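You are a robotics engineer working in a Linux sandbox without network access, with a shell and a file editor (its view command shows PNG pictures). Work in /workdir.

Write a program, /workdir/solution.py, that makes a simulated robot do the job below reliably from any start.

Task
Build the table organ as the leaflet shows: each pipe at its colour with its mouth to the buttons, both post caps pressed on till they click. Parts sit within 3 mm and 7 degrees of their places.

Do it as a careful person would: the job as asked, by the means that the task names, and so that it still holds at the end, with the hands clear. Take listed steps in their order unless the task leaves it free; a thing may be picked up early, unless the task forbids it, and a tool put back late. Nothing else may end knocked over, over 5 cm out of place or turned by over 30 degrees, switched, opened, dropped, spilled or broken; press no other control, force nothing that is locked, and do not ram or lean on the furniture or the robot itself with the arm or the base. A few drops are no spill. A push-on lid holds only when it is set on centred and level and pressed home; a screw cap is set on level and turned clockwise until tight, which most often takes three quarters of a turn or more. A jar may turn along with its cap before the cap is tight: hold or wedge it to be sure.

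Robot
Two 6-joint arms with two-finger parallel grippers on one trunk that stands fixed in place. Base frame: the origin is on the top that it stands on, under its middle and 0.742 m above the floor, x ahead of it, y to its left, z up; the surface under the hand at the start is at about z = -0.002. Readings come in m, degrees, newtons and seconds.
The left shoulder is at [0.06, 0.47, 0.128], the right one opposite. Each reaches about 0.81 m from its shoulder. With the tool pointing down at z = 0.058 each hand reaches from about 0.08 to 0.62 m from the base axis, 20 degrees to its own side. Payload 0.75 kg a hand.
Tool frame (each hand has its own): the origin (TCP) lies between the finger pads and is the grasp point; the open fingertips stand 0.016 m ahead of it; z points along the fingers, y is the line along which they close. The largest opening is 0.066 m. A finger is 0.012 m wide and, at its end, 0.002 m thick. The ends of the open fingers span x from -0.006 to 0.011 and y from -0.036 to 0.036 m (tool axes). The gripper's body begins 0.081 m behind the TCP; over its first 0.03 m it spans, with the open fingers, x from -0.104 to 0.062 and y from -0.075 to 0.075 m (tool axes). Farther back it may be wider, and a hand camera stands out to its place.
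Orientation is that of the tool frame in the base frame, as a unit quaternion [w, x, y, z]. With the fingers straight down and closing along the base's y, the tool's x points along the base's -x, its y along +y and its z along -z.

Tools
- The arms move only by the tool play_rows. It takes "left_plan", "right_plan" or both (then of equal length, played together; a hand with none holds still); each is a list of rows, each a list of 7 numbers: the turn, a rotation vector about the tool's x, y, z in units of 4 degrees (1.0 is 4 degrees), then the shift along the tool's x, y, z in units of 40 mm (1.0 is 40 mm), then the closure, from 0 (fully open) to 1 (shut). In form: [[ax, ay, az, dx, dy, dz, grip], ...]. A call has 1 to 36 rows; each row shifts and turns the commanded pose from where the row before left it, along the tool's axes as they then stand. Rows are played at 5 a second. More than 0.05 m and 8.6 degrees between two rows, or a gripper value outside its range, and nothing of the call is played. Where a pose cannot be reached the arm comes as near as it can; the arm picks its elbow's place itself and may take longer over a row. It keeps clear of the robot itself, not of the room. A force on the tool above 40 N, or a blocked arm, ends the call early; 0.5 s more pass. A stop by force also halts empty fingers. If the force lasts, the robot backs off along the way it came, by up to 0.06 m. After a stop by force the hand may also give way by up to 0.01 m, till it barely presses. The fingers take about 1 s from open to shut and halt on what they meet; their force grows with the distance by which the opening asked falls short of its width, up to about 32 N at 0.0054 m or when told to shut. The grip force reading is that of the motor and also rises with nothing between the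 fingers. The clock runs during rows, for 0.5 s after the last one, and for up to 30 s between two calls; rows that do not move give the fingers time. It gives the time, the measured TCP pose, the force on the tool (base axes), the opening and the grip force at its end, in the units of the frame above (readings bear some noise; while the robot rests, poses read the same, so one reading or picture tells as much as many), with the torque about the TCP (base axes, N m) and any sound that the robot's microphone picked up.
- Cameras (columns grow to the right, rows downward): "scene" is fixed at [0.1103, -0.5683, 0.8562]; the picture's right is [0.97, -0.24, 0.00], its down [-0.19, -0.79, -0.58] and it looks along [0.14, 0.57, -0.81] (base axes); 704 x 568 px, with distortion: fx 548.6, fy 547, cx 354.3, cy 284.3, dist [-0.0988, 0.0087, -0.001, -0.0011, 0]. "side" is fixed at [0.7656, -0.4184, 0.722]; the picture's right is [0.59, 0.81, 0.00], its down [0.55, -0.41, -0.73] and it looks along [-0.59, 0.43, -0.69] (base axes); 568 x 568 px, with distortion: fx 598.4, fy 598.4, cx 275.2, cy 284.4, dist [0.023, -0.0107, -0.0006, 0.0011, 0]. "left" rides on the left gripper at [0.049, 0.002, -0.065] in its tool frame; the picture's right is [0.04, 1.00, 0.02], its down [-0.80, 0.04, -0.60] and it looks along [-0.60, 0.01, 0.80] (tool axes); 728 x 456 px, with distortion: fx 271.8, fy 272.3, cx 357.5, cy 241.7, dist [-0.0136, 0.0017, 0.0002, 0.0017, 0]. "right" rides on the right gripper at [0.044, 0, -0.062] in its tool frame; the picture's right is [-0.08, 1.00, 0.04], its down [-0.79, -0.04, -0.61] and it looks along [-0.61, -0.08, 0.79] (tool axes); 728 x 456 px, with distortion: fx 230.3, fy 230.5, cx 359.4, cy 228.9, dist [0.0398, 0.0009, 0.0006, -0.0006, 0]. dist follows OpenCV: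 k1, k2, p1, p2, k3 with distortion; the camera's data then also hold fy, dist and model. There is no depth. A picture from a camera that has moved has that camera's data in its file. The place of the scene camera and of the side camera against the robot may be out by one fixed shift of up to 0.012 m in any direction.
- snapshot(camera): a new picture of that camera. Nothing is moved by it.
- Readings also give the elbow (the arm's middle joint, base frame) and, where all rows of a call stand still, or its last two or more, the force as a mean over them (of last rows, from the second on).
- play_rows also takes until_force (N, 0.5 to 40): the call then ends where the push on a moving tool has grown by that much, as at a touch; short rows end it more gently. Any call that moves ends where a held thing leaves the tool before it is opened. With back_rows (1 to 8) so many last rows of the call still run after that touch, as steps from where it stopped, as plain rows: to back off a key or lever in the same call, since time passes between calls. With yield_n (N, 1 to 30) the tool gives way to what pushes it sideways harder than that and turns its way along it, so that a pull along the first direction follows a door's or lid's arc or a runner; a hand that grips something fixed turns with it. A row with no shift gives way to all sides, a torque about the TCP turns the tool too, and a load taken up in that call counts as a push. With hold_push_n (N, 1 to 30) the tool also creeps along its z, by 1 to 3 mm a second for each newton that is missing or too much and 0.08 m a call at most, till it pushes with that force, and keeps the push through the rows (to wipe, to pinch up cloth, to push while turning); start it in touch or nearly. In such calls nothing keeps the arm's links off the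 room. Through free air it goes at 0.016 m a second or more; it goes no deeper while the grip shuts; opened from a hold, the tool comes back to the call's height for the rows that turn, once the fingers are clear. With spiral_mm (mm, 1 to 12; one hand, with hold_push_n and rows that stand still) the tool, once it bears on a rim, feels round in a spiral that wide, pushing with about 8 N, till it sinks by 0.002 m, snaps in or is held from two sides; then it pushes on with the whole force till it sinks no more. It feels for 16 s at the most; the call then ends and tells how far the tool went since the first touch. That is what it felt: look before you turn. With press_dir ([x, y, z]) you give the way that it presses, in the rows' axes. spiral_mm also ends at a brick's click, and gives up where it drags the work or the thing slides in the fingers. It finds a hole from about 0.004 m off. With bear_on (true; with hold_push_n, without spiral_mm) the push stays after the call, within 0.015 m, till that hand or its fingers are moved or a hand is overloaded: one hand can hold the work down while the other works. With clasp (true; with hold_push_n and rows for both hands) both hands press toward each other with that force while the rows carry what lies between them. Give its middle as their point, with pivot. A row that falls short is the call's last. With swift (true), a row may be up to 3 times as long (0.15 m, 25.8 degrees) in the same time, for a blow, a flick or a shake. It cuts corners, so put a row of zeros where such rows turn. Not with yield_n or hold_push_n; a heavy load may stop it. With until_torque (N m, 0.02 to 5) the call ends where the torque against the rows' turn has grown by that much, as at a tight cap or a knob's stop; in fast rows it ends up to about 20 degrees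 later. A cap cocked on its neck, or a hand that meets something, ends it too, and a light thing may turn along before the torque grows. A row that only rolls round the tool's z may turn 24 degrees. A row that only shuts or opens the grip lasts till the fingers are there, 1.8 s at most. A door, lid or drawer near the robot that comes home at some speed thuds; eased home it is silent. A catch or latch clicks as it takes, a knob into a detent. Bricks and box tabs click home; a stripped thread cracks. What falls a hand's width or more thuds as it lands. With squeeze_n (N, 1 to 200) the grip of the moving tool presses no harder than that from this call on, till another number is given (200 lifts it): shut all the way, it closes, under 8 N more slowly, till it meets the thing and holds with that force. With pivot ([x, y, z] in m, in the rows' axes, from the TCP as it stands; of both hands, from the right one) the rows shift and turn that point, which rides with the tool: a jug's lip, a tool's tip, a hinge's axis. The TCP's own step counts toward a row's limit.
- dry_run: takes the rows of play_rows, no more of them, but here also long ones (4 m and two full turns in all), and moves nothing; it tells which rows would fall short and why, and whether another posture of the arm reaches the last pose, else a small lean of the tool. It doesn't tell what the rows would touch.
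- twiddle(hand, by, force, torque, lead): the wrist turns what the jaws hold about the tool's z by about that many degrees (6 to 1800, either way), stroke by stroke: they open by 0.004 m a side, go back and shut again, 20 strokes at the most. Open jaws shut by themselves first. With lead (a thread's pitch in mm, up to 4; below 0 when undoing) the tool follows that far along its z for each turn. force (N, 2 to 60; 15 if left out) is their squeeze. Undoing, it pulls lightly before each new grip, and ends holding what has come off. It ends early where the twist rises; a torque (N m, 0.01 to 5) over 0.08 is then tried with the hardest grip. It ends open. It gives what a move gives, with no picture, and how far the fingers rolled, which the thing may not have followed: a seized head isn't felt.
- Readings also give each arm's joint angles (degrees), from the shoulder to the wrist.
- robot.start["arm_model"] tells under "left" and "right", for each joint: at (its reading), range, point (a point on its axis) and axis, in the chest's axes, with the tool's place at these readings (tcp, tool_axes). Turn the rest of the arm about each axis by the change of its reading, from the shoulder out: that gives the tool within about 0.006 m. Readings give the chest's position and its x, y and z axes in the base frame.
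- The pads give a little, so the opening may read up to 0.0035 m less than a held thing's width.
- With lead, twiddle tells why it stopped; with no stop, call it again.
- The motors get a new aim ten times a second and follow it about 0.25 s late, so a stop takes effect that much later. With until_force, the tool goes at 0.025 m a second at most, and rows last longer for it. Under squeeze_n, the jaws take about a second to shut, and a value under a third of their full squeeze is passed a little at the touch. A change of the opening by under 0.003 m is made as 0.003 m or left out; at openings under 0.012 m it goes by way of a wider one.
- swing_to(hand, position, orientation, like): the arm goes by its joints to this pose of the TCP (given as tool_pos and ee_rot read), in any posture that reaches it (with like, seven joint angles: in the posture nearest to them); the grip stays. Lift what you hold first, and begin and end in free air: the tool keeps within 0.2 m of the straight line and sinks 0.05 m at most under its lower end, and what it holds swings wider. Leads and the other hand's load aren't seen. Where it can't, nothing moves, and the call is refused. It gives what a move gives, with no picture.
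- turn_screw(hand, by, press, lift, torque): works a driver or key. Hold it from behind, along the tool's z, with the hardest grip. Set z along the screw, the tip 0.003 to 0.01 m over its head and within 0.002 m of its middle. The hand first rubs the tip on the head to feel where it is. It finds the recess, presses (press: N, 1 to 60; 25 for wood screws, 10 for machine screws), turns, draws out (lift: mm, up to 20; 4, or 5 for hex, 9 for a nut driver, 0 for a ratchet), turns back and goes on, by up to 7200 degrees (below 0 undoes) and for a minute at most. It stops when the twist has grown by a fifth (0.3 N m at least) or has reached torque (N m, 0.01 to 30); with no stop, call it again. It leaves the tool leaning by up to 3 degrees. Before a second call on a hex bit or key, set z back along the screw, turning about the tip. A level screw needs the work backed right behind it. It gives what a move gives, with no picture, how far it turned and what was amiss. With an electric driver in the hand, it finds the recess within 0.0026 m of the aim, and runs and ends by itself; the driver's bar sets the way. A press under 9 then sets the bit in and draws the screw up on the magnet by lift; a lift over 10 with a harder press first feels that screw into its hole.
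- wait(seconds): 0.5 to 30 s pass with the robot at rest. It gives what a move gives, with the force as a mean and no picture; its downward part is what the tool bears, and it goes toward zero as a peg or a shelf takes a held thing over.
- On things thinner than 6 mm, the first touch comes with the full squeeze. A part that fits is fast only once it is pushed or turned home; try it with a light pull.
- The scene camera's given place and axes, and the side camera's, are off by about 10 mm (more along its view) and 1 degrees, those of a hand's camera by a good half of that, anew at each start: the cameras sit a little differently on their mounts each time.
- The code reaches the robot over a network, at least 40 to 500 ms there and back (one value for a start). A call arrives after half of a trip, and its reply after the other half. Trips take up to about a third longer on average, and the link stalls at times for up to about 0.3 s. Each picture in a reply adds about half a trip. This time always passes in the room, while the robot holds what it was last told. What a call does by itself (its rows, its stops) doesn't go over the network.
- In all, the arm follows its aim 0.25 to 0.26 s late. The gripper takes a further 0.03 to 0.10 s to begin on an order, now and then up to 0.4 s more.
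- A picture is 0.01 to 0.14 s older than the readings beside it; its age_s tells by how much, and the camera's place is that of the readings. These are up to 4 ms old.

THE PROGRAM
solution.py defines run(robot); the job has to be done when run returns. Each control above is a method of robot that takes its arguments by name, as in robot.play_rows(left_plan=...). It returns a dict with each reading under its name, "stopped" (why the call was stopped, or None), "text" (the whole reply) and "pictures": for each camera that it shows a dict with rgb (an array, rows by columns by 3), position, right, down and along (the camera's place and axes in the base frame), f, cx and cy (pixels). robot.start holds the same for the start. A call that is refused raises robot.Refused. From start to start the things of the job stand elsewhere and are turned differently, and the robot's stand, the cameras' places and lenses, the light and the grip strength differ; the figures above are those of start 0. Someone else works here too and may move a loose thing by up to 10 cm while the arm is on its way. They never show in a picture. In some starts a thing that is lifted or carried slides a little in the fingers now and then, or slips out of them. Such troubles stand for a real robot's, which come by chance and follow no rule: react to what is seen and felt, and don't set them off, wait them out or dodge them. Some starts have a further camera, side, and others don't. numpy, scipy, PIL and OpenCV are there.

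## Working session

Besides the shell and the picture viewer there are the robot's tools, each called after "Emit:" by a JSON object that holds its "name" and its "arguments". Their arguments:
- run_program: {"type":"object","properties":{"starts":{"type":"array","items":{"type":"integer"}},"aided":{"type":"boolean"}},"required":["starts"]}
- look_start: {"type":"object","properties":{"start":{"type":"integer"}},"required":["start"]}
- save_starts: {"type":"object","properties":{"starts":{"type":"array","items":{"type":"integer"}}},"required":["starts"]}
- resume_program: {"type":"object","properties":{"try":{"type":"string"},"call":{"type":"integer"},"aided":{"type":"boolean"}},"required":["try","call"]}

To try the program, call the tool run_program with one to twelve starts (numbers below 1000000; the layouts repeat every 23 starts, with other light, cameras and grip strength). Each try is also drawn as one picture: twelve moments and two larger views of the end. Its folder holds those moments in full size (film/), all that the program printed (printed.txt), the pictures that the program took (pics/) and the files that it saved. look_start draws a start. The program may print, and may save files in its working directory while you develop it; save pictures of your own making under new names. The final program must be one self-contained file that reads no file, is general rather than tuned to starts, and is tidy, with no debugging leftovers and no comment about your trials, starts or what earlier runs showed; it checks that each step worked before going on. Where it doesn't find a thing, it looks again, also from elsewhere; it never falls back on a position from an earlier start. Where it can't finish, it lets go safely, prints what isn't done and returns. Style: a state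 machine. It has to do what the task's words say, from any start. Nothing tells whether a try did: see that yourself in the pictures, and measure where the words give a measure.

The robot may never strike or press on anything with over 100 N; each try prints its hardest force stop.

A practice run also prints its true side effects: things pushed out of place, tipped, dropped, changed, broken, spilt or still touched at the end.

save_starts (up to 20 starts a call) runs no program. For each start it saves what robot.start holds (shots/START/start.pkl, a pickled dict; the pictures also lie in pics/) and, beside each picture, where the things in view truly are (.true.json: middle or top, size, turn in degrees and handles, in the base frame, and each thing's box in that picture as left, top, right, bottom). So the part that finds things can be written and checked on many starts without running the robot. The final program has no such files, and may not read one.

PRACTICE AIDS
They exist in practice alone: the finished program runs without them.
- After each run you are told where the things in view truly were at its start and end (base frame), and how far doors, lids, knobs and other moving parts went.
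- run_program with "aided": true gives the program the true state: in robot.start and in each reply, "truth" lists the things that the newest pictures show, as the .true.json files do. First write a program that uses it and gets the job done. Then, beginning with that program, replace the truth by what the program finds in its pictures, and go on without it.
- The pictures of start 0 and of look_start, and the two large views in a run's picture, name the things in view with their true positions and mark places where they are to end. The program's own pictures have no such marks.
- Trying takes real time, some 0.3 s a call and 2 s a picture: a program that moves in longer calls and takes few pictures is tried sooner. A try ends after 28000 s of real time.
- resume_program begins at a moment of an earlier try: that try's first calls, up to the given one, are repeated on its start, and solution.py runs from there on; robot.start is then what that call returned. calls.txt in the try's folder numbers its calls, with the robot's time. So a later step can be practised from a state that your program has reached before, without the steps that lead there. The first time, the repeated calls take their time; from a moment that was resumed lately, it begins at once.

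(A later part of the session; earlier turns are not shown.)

Emit:
{"name": "run_program", "arguments": {"starts": [92,93,94,95,96,97], "aided": true}}

```text
start 92: the program ran to its end; ended at 519 s after 230 calls; force stops 0; side effects: none; picture: runs/030_start92/film.png
truly, at the start (base frame, m): pipe rack middle [0.191, -0.02, 0.017], turned 97.0 degrees; red tipped pipe middle [0.405, -0.258, 0.093], turned 1.0 degrees; organ button middle [0.257, 0.171, 0.023], turned 63.0 degrees; orange tipped pipe middle [0.353, 0.232, 0.085], turned -168.0 degrees; organ button middle [0.293, 0.224, 0.023], turned 120.0 degrees; yellow tipped pipe middle [0.41, -0.309, 0.078], turned -168.0 degrees; organ button middle [0.267, 0.297, 0.023], turned 39.0 degrees; green tipped pipe middle [0.359, 0.181, 0.074], turned 96.0 degrees; organ button middle [0.216, 0.301, 0.023], turned 67.0 degrees; teal tipped pipe middle [0.415, -0.359, 0.068], turned 96.0 degrees; organ button middle [0.323, -0.183, 0.023], turned 158.0 degrees; blue tipped pipe middle [0.343, 0.334, 0.063], turned 96.0 degrees; organ button middle [0.28, -0.235, 0.023], turned -154.0 degrees; purple tipped pipe middle [0.348, 0.283, 0.058], turned 0.0 degrees; organ button middle [0.283, -0.329, 0.023], turned -65.0 degrees; white tipped pipe middle [0.393, -0.178, 0.055], turned 92.0 degrees
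truly, at the end (base frame, m): pipe rack middle [0.348, -0.015, 0.103], turned 97.0 degrees; red tipped pipe middle [0.405, -0.258, 0.093], turned 1.0 degrees; organ button middle [0.257, 0.171, 0.023], turned 63.0 degrees; orange tipped pipe middle [0.353, 0.232, 0.085], turned -168.0 degrees; organ button middle [0.293, 0.225, 0.023], turned 120.0 degrees; yellow tipped pipe middle [0.41, -0.308, 0.078], turned -168.0 degrees; organ button middle [0.267, 0.297, 0.023], turned 39.0 degrees; green tipped pipe middle [0.359, 0.181, 0.074], turned 96.0 degrees; organ button middle [0.216, 0.301, 0.023], turned 67.0 degrees; teal tipped pipe middle [0.415, -0.359, 0.068], turned 96.0 degrees; organ button middle [0.323, -0.183, 0.023], turned 158.0 degrees; blue tipped pipe middle [0.343, 0.334, 0.063], turned 96.0 degrees; organ button middle [0.28, -0.235, 0.023], turned -154.0 degrees; purple tipped pipe middle [0.348, 0.283, 0.058], turned 0.0 degrees; organ button middle [0.283, -0.329, 0.023], turned -65.0 degrees; white tipped pipe middle [0.393, -0.178, 0.055], turned 92.0 degrees
Setback: the left arm was stopped: the held thing left the tool
Setback: the dark rack does not sit in its place
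Not done: left cap, right cap, green pipe, yellow pipe, orange pipe, red pipe, teal pipe, blue pipe, purple pipe, white pipe, button 4, button 3, button 2, button 1, button 5, button 6, button 7, button 8

start 93: the program ran to its end; ended at 431 s after 233 calls; force stops 0; side effects: organ rack was dropped, not set down; picture: runs/030_start93/film.png
truly, at the start (base frame, m): pipe rack middle [0.236, -0.04, 0.018], turned 85.0 degrees; red tipped pipe middle [0.431, -0.404, 0.098], turned -82.0 degrees; organ button middle [0.35, 0.179, 0.024], turned -50.0 degrees; orange tipped pipe middle [0.407, 0.33, 0.089], turned 7.0 degrees; organ button middle [0.27, 0.237, 0.024], turned -169.0 degrees; yellow tipped pipe middle [0.429, -0.35, 0.082], turned 92.0 degrees; organ button middle [0.352, 0.289, 0.024], turned -105.0 degrees; green tipped pipe middle [0.426, -0.242, 0.078], turned -4.0 degrees; organ button middle [0.262, 0.378, 0.017], turned -139.0 degrees; teal tipped pipe middle [0.41, 0.222, 0.071], turned 92.0 degrees; organ button middle [0.364, -0.273, 0.024], turned -137.0 degrees; blue tipped pipe middle [0.412, 0.168, 0.066], turned -90.0 degrees; organ button middle [0.365, -0.317, 0.024], turned 141.0 degrees; purple tipped pipe middle [0.408, 0.276, 0.061], turned 92.0 degrees; organ button middle [0.345, -0.355, 0.024], turned -100.0 degrees; white tipped pipe middle [0.427, -0.296, 0.058], turned -92.0 degrees
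truly, at the end (base frame, m): pipe rack middle [0.247, -0.029, 0.015], turned 92.0 degrees; red tipped pipe middle [0.431, -0.404, 0.098], turned -82.0 degrees; organ button middle [0.35, 0.179, 0.024], turned -50.0 degrees; orange tipped pipe middle [0.407, 0.33, 0.089], turned 7.0 degrees; organ button middle [0.27, 0.237, 0.024], turned -169.0 degrees; yellow tipped pipe middle [0.429, -0.35, 0.082], turned 92.0 degrees; organ button middle [0.352, 0.289, 0.024], turned -105.0 degrees; green tipped pipe middle [0.426, -0.242, 0.078], turned -4.0 degrees; organ button middle [0.262, 0.378, 0.017], turned -139.0 degrees; teal tipped pipe middle [0.41, 0.222, 0.071], turned 92.0 degrees; organ button middle [0.364, -0.273, 0.024], turned -137.0 degrees; blue tipped pipe middle [0.412, 0.168, 0.066], turned -90.0 degrees; organ button middle [0.365, -0.317, 0.024], turned 141.0 degrees; purple tipped pipe middle [0.408, 0.276, 0.061], turned 92.0 degrees; organ button middle [0.345, -0.355, 0.024], turned -100.0 degrees; white tipped pipe middle [0.427, -0.296, 0.058], turned -92.0 degrees
Setback: the right arm was stopped: the held thing left the tool
Setback: the dark rack cannot be taken where it is
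Setback: the dark rack cannot be taken where it is
Setback: the dark rack cannot be taken where it is
Setback: the dark rack cannot be taken where it is
Setback: the dark rack cannot be taken where it is
Setback: the dark rack cannot be taken where it is
Setback: the dark rack cannot be taken where it is
Setback: the dark rack cannot be taken where it is
Setback: the dark rack cannot be taken where it is
Setback: the dark rack cannot be taken where it is
Not done: rack, left cap, right cap, green pipe, yellow pipe, orange pipe, red pipe, teal pipe, blue pipe, purple pipe, white pipe, button 4, button 3, button 2, button 1, button 5, button 6, button 7, button 8

start 94: the program ran to its end; ended at 487 s after 213 calls; force stops 0; side effects: none; picture: runs/030_start94/film.png
truly, at the start (base frame, m): pipe rack middle [0.222, -0.031, 0.014], turned 103.0 degrees; red tipped pipe middle [0.468, -0.234, 0.093], turned 103.0 degrees; organ button middle [0.281, 0.218, 0.02], turned -175.0 degrees; orange tipped pipe middle [0.325, 0.364, 0.084], turned 17.0 degrees; organ button middle [0.247, 0.237, 0.02], turned -141.0 degrees; yellow tipped pipe middle [0.337, 0.312, 0.077], turned 10.0 degrees; organ button middle [0.235, 0.288, 0.02], turned -70.0 degrees; green tipped pipe middle [0.362, 0.21, 0.073], turned 109.0 degrees; organ button middle [0.222, 0.339, 0.02], turned -77.0 degrees; teal tipped pipe middle [0.455, -0.182, 0.067], turned -72.0 degrees; organ button middle [0.422, -0.176, 0.02], turned 15.0 degrees; blue tipped pipe middle [0.492, -0.336, 0.061], turned -172.0 degrees; organ button middle [0.405, -0.224, 0.02], turned -154.0 degrees; purple tipped pipe middle [0.48, -0.285, 0.056], turned 14.0 degrees; organ button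 middle [0.429, -0.277, 0.02], turned 155.0 degrees; white tipped pipe middle [0.35, 0.261, 0.053], turned -73.0 degrees
truly, at the end (base frame, m): pipe rack middle [0.38, 0.003, 0.103], turned -77.0 degrees; red tipped pipe middle [0.468, -0.234, 0.093], turned 103.0 degrees; organ button middle [0.281, 0.217, 0.02], turned -175.0 degrees; orange tipped pipe middle [0.325, 0.364, 0.084], turned 17.0 degrees; organ button middle [0.247, 0.236, 0.02], turned -141.0 degrees; yellow tipped pipe middle [0.337, 0.312, 0.077], turned 10.0 degrees; organ button middle [0.235, 0.288, 0.02], turned -70.0 degrees; green tipped pipe middle [0.362, 0.21, 0.073], turned 109.0 degrees; organ button middle [0.222, 0.339, 0.02], turned -77.0 degrees; teal tipped pipe middle [0.455, -0.183, 0.067], turned -72.0 degrees; organ button middle [0.422, -0.176, 0.02], turned 15.0 degrees; blue tipped pipe middle [0.492, -0.337, 0.061], turned -172.0 degrees; organ button middle [0.405, -0.224, 0.02], turned -154.0 degrees; purple tipped pipe middle [0.48, -0.285, 0.056], turned 14.0 degrees; organ button middle [0.429, -0.277, 0.02], turned 155.0 degrees; white tipped pipe middle [0.35, 0.261, 0.053], turned -73.0 degrees
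Setback: the left arm was stopped: the held thing left the tool
Not done: left cap, right cap, green pipe, yellow pipe, orange pipe, red pipe, teal pipe, blue pipe, purple pipe, white pipe, button 4, button 3, button 2, button 1, button 5, button 6, button 7, button 8

start 95: the program ran to its end; ended at 391 s after 206 calls; force stops 0; side effects: none; picture: runs/030_start95/film.png
truly, at the start (base frame, m): pipe rack middle [0.256, -0.052, 0.01], turned 98.0 degrees; red tipped pipe middle [0.411, 0.294, 0.088], turned 0.0 degrees; organ button middle [0.317, 0.179, 0.016], turned -28.0 degrees; orange tipped pipe middle [0.406, 0.347, 0.08], turned 96.0 degrees; organ button middle [0.377, 0.2, 0.016], turned 41.0 degrees; yellow tipped pipe middle [0.416, 0.242, 0.073], turned 96.0 degrees; organ button middle [0.275, 0.241, 0.016], turned -133.0 degrees; green tipped pipe middle [0.473, -0.315, 0.069], turned -169.0 degrees; organ button middle [0.37, 0.363, 0.016], turned -87.0 degrees; teal tipped pipe middle [0.478, -0.367, 0.062], turned -169.0 degrees; organ button middle [0.38, -0.207, 0.016], turned 111.0 degrees; blue tipped pipe middle [0.468, -0.263, 0.057], turned -78.0 degrees; organ button middle [0.398, -0.286, 0.016], turned 85.0 degrees; purple tipped pipe middle [0.462, -0.21, 0.052], turned -87.0 degrees; organ button middle [0.368, -0.326, 0.016], turned 109.0 degrees; white tipped pipe middle [0.422, 0.19, 0.049], turned 3.0 degrees
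truly, at the end (base frame, m): pipe rack middle [0.411, -0.014, 0.098], turned 96.0 degrees; red tipped pipe middle [0.411, 0.294, 0.088], turned 0.0 degrees; organ button middle [0.317, 0.179, 0.016], turned -28.0 degrees; orange tipped pipe middle [0.406, 0.347, 0.08], turned 96.0 degrees; organ button middle [0.377, 0.2, 0.016], turned 41.0 degrees; yellow tipped pipe middle [0.416, 0.242, 0.073], turned 96.0 degrees; organ button middle [0.275, 0.241, 0.016], turned -133.0 degrees; green tipped pipe middle [0.473, -0.315, 0.069], turned -169.0 degrees; organ button middle [0.37, 0.363, 0.016], turned -87.0 degrees; teal tipped pipe middle [0.478, -0.367, 0.062], turned -169.0 degrees; organ button middle [0.38, -0.207, 0.016], turned 111.0 degrees; blue tipped pipe middle [0.468, -0.263, 0.057], turned -78.0 degrees; organ button middle [0.398, -0.286, 0.016], turned 85.0 degrees; purple tipped pipe middle [0.462, -0.21, 0.052], turned -87.0 degrees; organ button middle [0.368, -0.326, 0.016], turned 109.0 degrees; white tipped pipe middle [0.422, 0.19, 0.049], turned 3.0 degrees
Setback: the left arm was stopped: the held thing left the tool
Not done: left cap, right cap, green pipe, yellow pipe, orange pipe, red pipe, teal pipe, blue pipe, purple pipe, white pipe, button 4, button 3, button 2, button 1, button 5, button 6, button 7, button 8

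start 96: the program ran to its end; ended at 325 s after 163 calls; force stops 0; side effects: none; picture: runs/030_start96/film.png
truly, at the start (base frame, m): pipe rack middle [0.23, -0.034, 0.012], turned 102.0 degrees; red tipped pipe middle [0.353, 0.288, 0.089], turned 102.0 degrees; organ button middle [0.308, 0.21, 0.018], turned -56.0 degrees; orange tipped pipe middle [0.462, -0.251, 0.08], turned -84.0 degrees; organ button middle [0.262, 0.216, 0.018], turned -173.0 degrees; yellow tipped pipe middle [0.483, -0.352, 0.074], turned 102.0 degrees; organ button middle [0.295, 0.26, 0.018], turned 78.0 degrees; green tipped pipe middle [0.452, -0.2, 0.07], turned 102.0 degrees; organ button middle [0.272, 0.329, 0.018], turned 119.0 degrees; teal tipped pipe middle [0.343, 0.338, 0.063], turned -163.0 degrees; organ button middle [0.352, -0.197, 0.018], turned 176.0 degrees; blue tipped pipe middle [0.473, -0.302, 0.058], turned 102.0 degrees; organ button middle [0.396, -0.254, 0.018], turned 125.0 degrees; purple tipped pipe middle [0.363, 0.237, 0.053], turned 6.0 degrees; organ button middle [0.429, -0.348, 0.018], turned -34.0 degrees; white tipped pipe middle [0.373, 0.186, 0.05], turned 108.0 degrees
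truly, at the end (base frame, m): pipe rack middle [0.382, -0.013, 0.098], turned 102.0 degrees; red tipped pipe middle [0.353, 0.288, 0.089], turned 102.0 degrees; organ button middle [0.308, 0.21, 0.018], turned -56.0 degrees; orange tipped pipe middle [0.462, -0.251, 0.08], turned -84.0 degrees; organ button middle [0.262, 0.216, 0.018], turned -173.0 degrees; yellow tipped pipe middle [0.483, -0.352, 0.074], turned 102.0 degrees; organ button middle [0.295, 0.26, 0.018], turned 78.0 degrees; green tipped pipe middle [0.452, -0.2, 0.07], turned 102.0 degrees; organ button middle [0.272, 0.329, 0.018], turned 119.0 degrees; teal tipped pipe middle [0.343, 0.338, 0.063], turned -163.0 degrees; organ button middle [0.352, -0.197, 0.018], turned 176.0 degrees; blue tipped pipe middle [0.473, -0.302, 0.058], turned 102.0 degrees; organ button middle [0.396, -0.254, 0.018], turned 125.0 degrees; purple tipped pipe middle [0.363, 0.237, 0.053], turned 6.0 degrees; organ button middle [0.429, -0.348, 0.018], turned -34.0 degrees; white tipped pipe middle [0.373, 0.186, 0.05], turned 108.0 degrees
Setback: the left arm was stopped: the held thing left the tool
Not done: left cap, right cap, green pipe, yellow pipe, orange pipe, red pipe, teal pipe, blue pipe, purple pipe, white pipe, button 4, button 3, button 2, button 1, button 5, button 6, button 7, button 8

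start 97: the program ran to its end; ended at 321 s after 161 calls; force stops 0; side effects: none; picture: runs/030_start97/film.png
truly, at the start (base frame, m): pipe rack middle [0.232, -0.058, 0.01], turned 104.0 degrees; red tipped pipe middle [0.447, -0.267, 0.091], turned -169.0 degrees; organ button middle [0.327, 0.175, 0.017], turned -124.0 degrees; orange tipped pipe middle [0.383, 0.195, 0.082], turned -76.0 degrees; organ button middle [0.293, 0.23, 0.017], turned 92.0 degrees; yellow tipped pipe middle [0.462, -0.374, 0.075], turned -88.0 degrees; organ button middle [0.308, 0.273, 0.017], turned 72.0 degrees; green tipped pipe middle [0.361, 0.355, 0.07], turned 14.0 degrees; organ button middle [0.309, 0.311, 0.017], turned -67.0 degrees; teal tipped pipe middle [0.369, 0.302, 0.064], turned -76.0 degrees; organ button middle [0.372, -0.202, 0.017], turned 137.0 degrees; blue tipped pipe middle [0.376, 0.249, 0.058], turned 12.0 degrees; organ button middle [0.34, -0.281, 0.017], turned 156.0 degrees; purple tipped pipe middle [0.454, -0.32, 0.053], turned 98.0 degrees; organ button middle [0.392, -0.282, 0.017], turned -101.0 degrees; white tipped pipe middle [0.44, -0.213, 0.05], turned 104.0 degrees
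truly, at the end (base frame, m): pipe rack middle [0.379, -0.014, 0.101], turned 98.0 degrees; red tipped pipe middle [0.447, -0.267, 0.091], turned -169.0 degrees; organ button middle [0.327, 0.175, 0.017], turned -124.0 degrees; orange tipped pipe middle [0.383, 0.195, 0.082], turned -76.0 degrees; organ button middle [0.293, 0.23, 0.017], turned 92.0 degrees; yellow tipped pipe middle [0.462, -0.374, 0.075], turned -88.0 degrees; organ button middle [0.308, 0.273, 0.017], turned 72.0 degrees; green tipped pipe middle [0.361, 0.355, 0.07], turned 14.0 degrees; organ button middle [0.309, 0.311, 0.017], turned -67.0 degrees; teal tipped pipe middle [0.369, 0.302, 0.064], turned -76.0 degrees; organ button middle [0.372, -0.202, 0.017], turned 137.0 degrees; blue tipped pipe middle [0.376, 0.249, 0.058], turned 12.0 degrees; organ button middle [0.34, -0.281, 0.017], turned 156.0 degrees; purple tipped pipe middle [0.454, -0.32, 0.053], turned 98.0 degrees; organ button middle [0.392, -0.282, 0.017], turned -101.0 degrees; white tipped pipe middle [0.44, -0.213, 0.05], turned 104.0 degrees
Setback: the left arm was stopped: the held thing left the tool
Not done: left cap, right cap, green pipe, yellow pipe, orange pipe, red pipe, teal pipe, blue pipe, purple pipe, white pipe, button 4, button 3, button 2, button 1, button 5, button 6, button 7, button 8
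```

```bash
cd /workdir && ls && wc -l src/* && ls runs 2>/dev/null | tail -12; cat sb | head -20
```

```text
build.py
dev
exp
lg
lib.py
mont.py
pics
py
runs
sb
shots
solution.py
src
start0
tmp
   157 src/10_geometry.py
   336 src/20_arm.py
   405 src/30_kit.py
    87 src/40_paths.py
   195 src/50_view.py
   116 src/55_calibration.py
    75 src/60_fit.py
   217 src/65_find.py
   104 src/70_crew.py
   218 src/75_plan.py
   248 src/80_hands.py
   273 src/90_job.py
  2431 total
029_start77
029_start78
029_start79
029_start80
029_start86
029_start88
030_start92
030_start93
030_start94
030_start95
030_start96
030_start97
#!/bin/bash
# sb run... : setbacks only
for r in "$@"; do echo "== $r $(tail -1 runs/$r/log.txt | awk '{print $1,$2,$4,$5}') $(tail -1 runs/$r/printed.txt)"; grep -E "SETBACK|DROP|Error" runs/$r/log.txt | awk '{$2="";$3="";print}' | cut -c1-120; grep STOPPED runs/$r/log.txt | grep -v "it sank" | awk '{$2="";$3="";print}' | cut -c1-160; done
```

```bash
cd /workdir && cat src/75_plan*
```

```text
# ---------------------------------------------------------------- planning grasps and hand-overs

BEDS = ((0, 8), (150, 0), (-150, 0))


class Grasp:
    """A way for an arm to hold a part: the tool's pose in the part's frame, and the way to it."""

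    def __init__(self, arm, part, tool, cost=0.0):
        self.arm, self.tool, self.cost = arm, tool, cost
        points, shut = carry(inverse(tool), part.shape.skin), Obstacles(finger_solids(0))
        self.fits = Obstacles(arm.hand_solids(part.opening)).gaps(points).min() > part.slack / 4
        self.standoff = next((way for way in (28, 38, 50, 65) if shut.gaps(points + way * Z).min() > 9), 80)

    def way_in(self, frame):
        return [frame @ self.tool @ pose(-share * self.standoff * Z) for share in (1, 0.4, 0)]


def hold_options(part):
    """The heights and pitches at which a part may be held, each with a cost."""
    length = part.shape.length
    if part.kind == "rack":
        return [(length / 2, pitch, abs(abs(pitch) - 25) / 30) for pitch in range(-30, 41, 10)]
    if part.kind == "pipe":
        heights = np.linspace(36, length - 16, int(length / 30) + 1)
        return [(height, sense * pitch, cost + abs(height / length - 0.55)) for height in heights for sense in (-1, 1)
                for pitch, cost in ((15, 0.2), (30, 0), (45, 0), (65, 0.1), (115, 0.2), (140, 0.2))]
    if part.kind == "cap":
        return [(part.badge[2], pitch, abs(pitch) / 60) for pitch in range(-135, 136, 15)]
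    return [(part.badge[2], pitch, abs(abs(pitch) - 33) / 25 + (pitch < 0) / 3) for pitch in range(-135, 136, 15)]


def hold_azimuths(part):
    return {"rack": (90, 270), "pipe": (0, 90, 180, 270)}.get(part.kind, range(0, 360, 30))


def awkwardness(q):
    """A cost that grows toward the joints' limits and the straight wrist."""
    if q is None:
        return np.inf
    return np.exp(-np.minimum(q - JOINT_LOW, JOINT_HIGH - q) / (np.array([8, 8, 10, 8, 12, 6]) * DEG)).sum() * 2


class Planner:
    """Finds the chain of grasps that brings a part to its seat."""

    def __init__(self, scene, part, seat):
        self.scene, self.part, self.seat = scene, part, seat
        self.obstacles = Obstacles(scene.solids([part]) + scene.keep_out())
        self.held = part.carrier and Grasp(part.carrier, part, inverse(part.place))
        self.layings = lru_cache(None)(self.layings)

    def strain(self, arm, tools, opening, least, reserve=3 * DEG):
        """The cost of taking the tool through these poses; infinite where that cannot be done."""
        postures = [arm.reach(tool, reserve) for tool in tools]
        cost = max(map(awkwardness, postures))
        if cost == np.inf or np.ptp(postures, axis=0).max() > 60 * DEG:
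            return np.inf
        room = min(arm.gap(q, opening, self.obstacles) for q in postures)
        return cost + 3 / (room - least + 1.5) if room > least else np.inf

    def pick_cost(self, grasp, frame, lift):
        tools, least = grasp.way_in(frame), self.part.slack / 4 - 6.5
        tools.append(pose(lift * Z) @ tools[-1])
        return self.strain(grasp.arm, tools, self.part.opening, least) + 3 * abs(tools[0][2, 1])

    def picking(self, grasp, lift):
        """The cost of picking the part up where it is, best in plain sight and not as was tried in vain."""
        part, tool = self.part, grasp.way_in(self.part.pose)[0]
        cost = grasp.cost + self.pick_cost(grasp, part.pose, lift)
        if cost == np.inf:
            return cost
        points = carry(part.pose, [part.badge, carry(grasp.tool, PAD)])
        cost += 2 * self.obstacles.hide((tool @ grasp.arm.mount)[:3, 3], points).sum()
        return cost + sum(4 / (1 + (norm(turn_of(inverse(tool) @ tried)) / (25 * DEG)) ** 2) for tried in part.tried)

    def setting(self, grasp):
        """The cost of setting the part in its seat with a grasp, and its best pose there.

        A grasp that is only planned has to leave some room, as it will not come out exactly so.
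        """
        options, limits = [], (-3, 0) if grasp is self.held else (-1, 4 * DEG)
        for symmetry in self.part.turns():
            frame = self.seat.frame @ symmetry
            tools = grasp.way_in(frame)
            tools.append(pose(self.seat.clear * Z) @ tools[-1])
            options.append((self.strain(grasp.arm, tools, self.part.ajar, *limits), frame))
        return min(options, key=lambda option: option[0])

    @cached_property
    def beds(self):
        """Poses in which the part can be left free on the mat."""
        part, scene, beds = self.part, self.scene, []
        stances = [np.eye(4)] if part.kind in ("rack", "cap") else []
        if part.kind != "rack":
            stances += [pose(part.shape.width / 2 * Z, spin_y(np.pi / 2) @ spin_z(roll * DEG))
                        @ pose(-part.shape.middle) for roll in hold_azimuths(part)]
        for (y, rise), azimuth, stance in itertools.product(BEDS, range(0, 360, 45), stances):
            frame = pose(scene.at(-158, y, MAT_LEVEL + rise * (not part.round)),
                         scene.mat[:3, :3] @ spin_z(azimuth * DEG)) @ stance
            if self.obstacles.gaps(carry(frame, part.shape.skin) + 14 * Z).min() > 10:
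                beds.append(frame)
        return beds

    def layings(self, grasp):
        """For each bed, the cost of leaving the part there or of taking it from there."""
        costs = np.full(len(self.beds), np.inf)
        for n, frame in enumerate(self.beds):
            _, slope, downward = (frame @ grasp.tool)[2, :3]
            if downward < -0.5 and abs(slope) < 0.27:
                costs[n] = 1 + self.pick_cost(grasp, frame, 35)
        return costs

    def resting(self, giver, taker):
        """The cost of changing the grasp by laying the part down, and its pose there."""
        costs = self.layings(giver) + self.layings(taker)
        return (costs.min(), self.beds[costs.argmin()]) if np.isfinite(costs).any() else (np.inf, None)

    def leaving(self):
        """The pose in which to leave the held part: on a bed, or else touching the mat with the hand pointing down."""
        held, options = self.held, [self.resting(self.held, self.held)]
        points = np.vstack([carry(self.part.place, self.part.shape.corners), finger_skin(WIDEST)])
        for (y, _), azimuth, pitch in itertools.product(BEDS, range(0, 360, 45), range(-45, 46, 5)):
            tool = hand_down(self.scene.at(-158, y, 0), azimuth * DEG, pitch * DEG)
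            lowest = (carry(tool, points)[:, 2] - self.scene.ground(carry(tool, points))).min()
            frame = pose(-lowest * Z) @ tool @ self.part.place
            options.append((100 - 40 * abs(frame[2, 2]) + self.pick_cost(held, frame, 35), frame))
        cost, frame = min(options, key=lambda option: option[0])
        if cost == np.inf:
            raise NoWay(f"no place was found to leave the {self.part.name}")
        return frame

    def pressing(self, rng):
        """The way to set the shut fingertips on top of the part in its seat."""
        part, options = self.part, []
        for arm, azimuth, pitch in itertools.product(self.scene.arms, range(0, 360, 15), (0, -10, 10, -20, 20)):
            touch = Grasp(arm, part, hand_down(part.shape.length * Z, azimuth * DEG, pitch * DEG) @ pose(-TIP))
            cost = self.strain(arm, touch.way_in(self.seat.frame), part.opening, 2)
            options.append((cost + abs(pitch) / 8 + rng.uniform(0, self.seat.steps / 40), touch))
        cost, touch = min(options, key=lambda option: option[0])
        if cost == np.inf:
            raise NoWay(f"there is no room to press the {self.seat.name}")
        return touch

    def meeting(self, giver, taker):
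        """The cost of a hand-over, and the part's pose in it."""
        width, room = self.part.shape.width, np.inf
        for holding, moving in ((giver, taker), (taker, giver)):
            hand = Obstacles(carry(holding.tool, holding.arm.hand_solids(width)))
            for tool in moving.way_in(np.eye(4))[::-1]:
                room = min(room, *(moving.arm.hand_gap(tool, opening, hand) for opening in (self.part.opening, width)))
                if room < 3:
                    return np.inf, None
        across = unit(taker.tool[:3, 2] - giver.tool[:3, 2]) * giver.arm.sign
        axes = spin_z(np.arctan2(across[1], across[0])) @ spin_y(np.arccos(across[2]))[:, [1, 2, 0]]
        middle = inverse(pose((giver.tool + taker.tool)[:3, 3] / 2, axes))
        frames = [pose((x, 0, z), spin_y(spin * DEG)) @ middle
                  for x, z in ((230, 150), (250, 230), (300, 310)) for spin in range(0, 360, 24)]
        costs = [frame[2, 3] / 300 + sum(awkwardness(grasp.arm.reach(frame @ grasp.tool)) for grasp in (giver, taker))
                 for frame in frames]
        for n in np.argsort(costs)[:np.isfinite(costs).sum()]:
            cost = sum(self.strain(grasp.arm, grasp.way_in(frames[n]), self.part.opening, 15)
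                       for grasp in (giver, taker))
            if cost < np.inf and self.obstacles.gaps(carry(frames[n], self.part.shape.skin)).min() > 25:
                return cost / 2 + 8 / room, frames[n]
        return np.inf, None

    def endings(self):
        """All grasps, each with the cost of setting the part with it."""
        part, costs = self.part, {}
        for arm, (height, pitch, cost) in itertools.product(self.scene.arms, hold_options(part)):
            family = [Grasp(arm, part, hand_down(height * Z, azimuth * DEG, pitch * DEG) @ pose(-PAD), cost)
                      for azimuth in hold_azimuths(part)]
            for grasp in family if family[0].fits else ():
                alike = part.kind != "pipe" and family[0] in costs
                costs[grasp] = costs[family[0]] if alike else self.setting(grasp)[0]
        return costs

    def changes(self, giver, taker):
        """The ways that may lead from one grasp to another, each with a guess at its cost."""
        if giver.arm is not taker.arm and not self.part.round:
            yield self.meeting, 2.0
        if abs(giver.tool[:3, 1] @ taker.tool[:3, 1]) > 0.96:
            yield self.resting, 5.0

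    def chain(self):
        """The grasps in their order from the pick or the present one, each with the change that leads to it."""
        part, held, queue, ticket, settled = self.part, self.held, [], itertools.count(), set()
        if held and self.setting(held)[0] < np.inf:
            return [(held, None)]
        endings, lift = self.endings(), self.scene.lift(part)
        onward = min(endings.values(), default=np.inf) + 7

        def offer(cost, chain, guess=0.0):
            ending = endings.get(chain[-1][0], np.inf)
            outlook = cost + guess + (ending if ending < np.inf else onward)
            if outlook < np.inf:
                heapq.heappush(queue, (outlook, next(ticket), cost, chain, guess))

        for grasp in [held] if held else endings:
            offer(0.0 if held else self.picking(grasp, lift), [(grasp, None)])
        trials = 0
        while queue and trials < 12000:
            _, _, cost, chain, guess = heapq.heappop(queue)
            grasp, change = chain[-1]
            if grasp in settled:
                continue
            if guess:
                trials += 1
                offer(cost + change(chain[-2][0], grasp)[0], chain)
            elif endings.get(grasp, np.inf) < np.inf:
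                return chain
            else:
                settled.add(grasp)
                for taker in endings:
                    for change, guess in self.changes(grasp, taker):
                        offer(cost + 5 + taker.cost, [*chain, (taker, change)], guess)
        raise NoWay(f"no way was found to bring the {part.name} to its seat")
```

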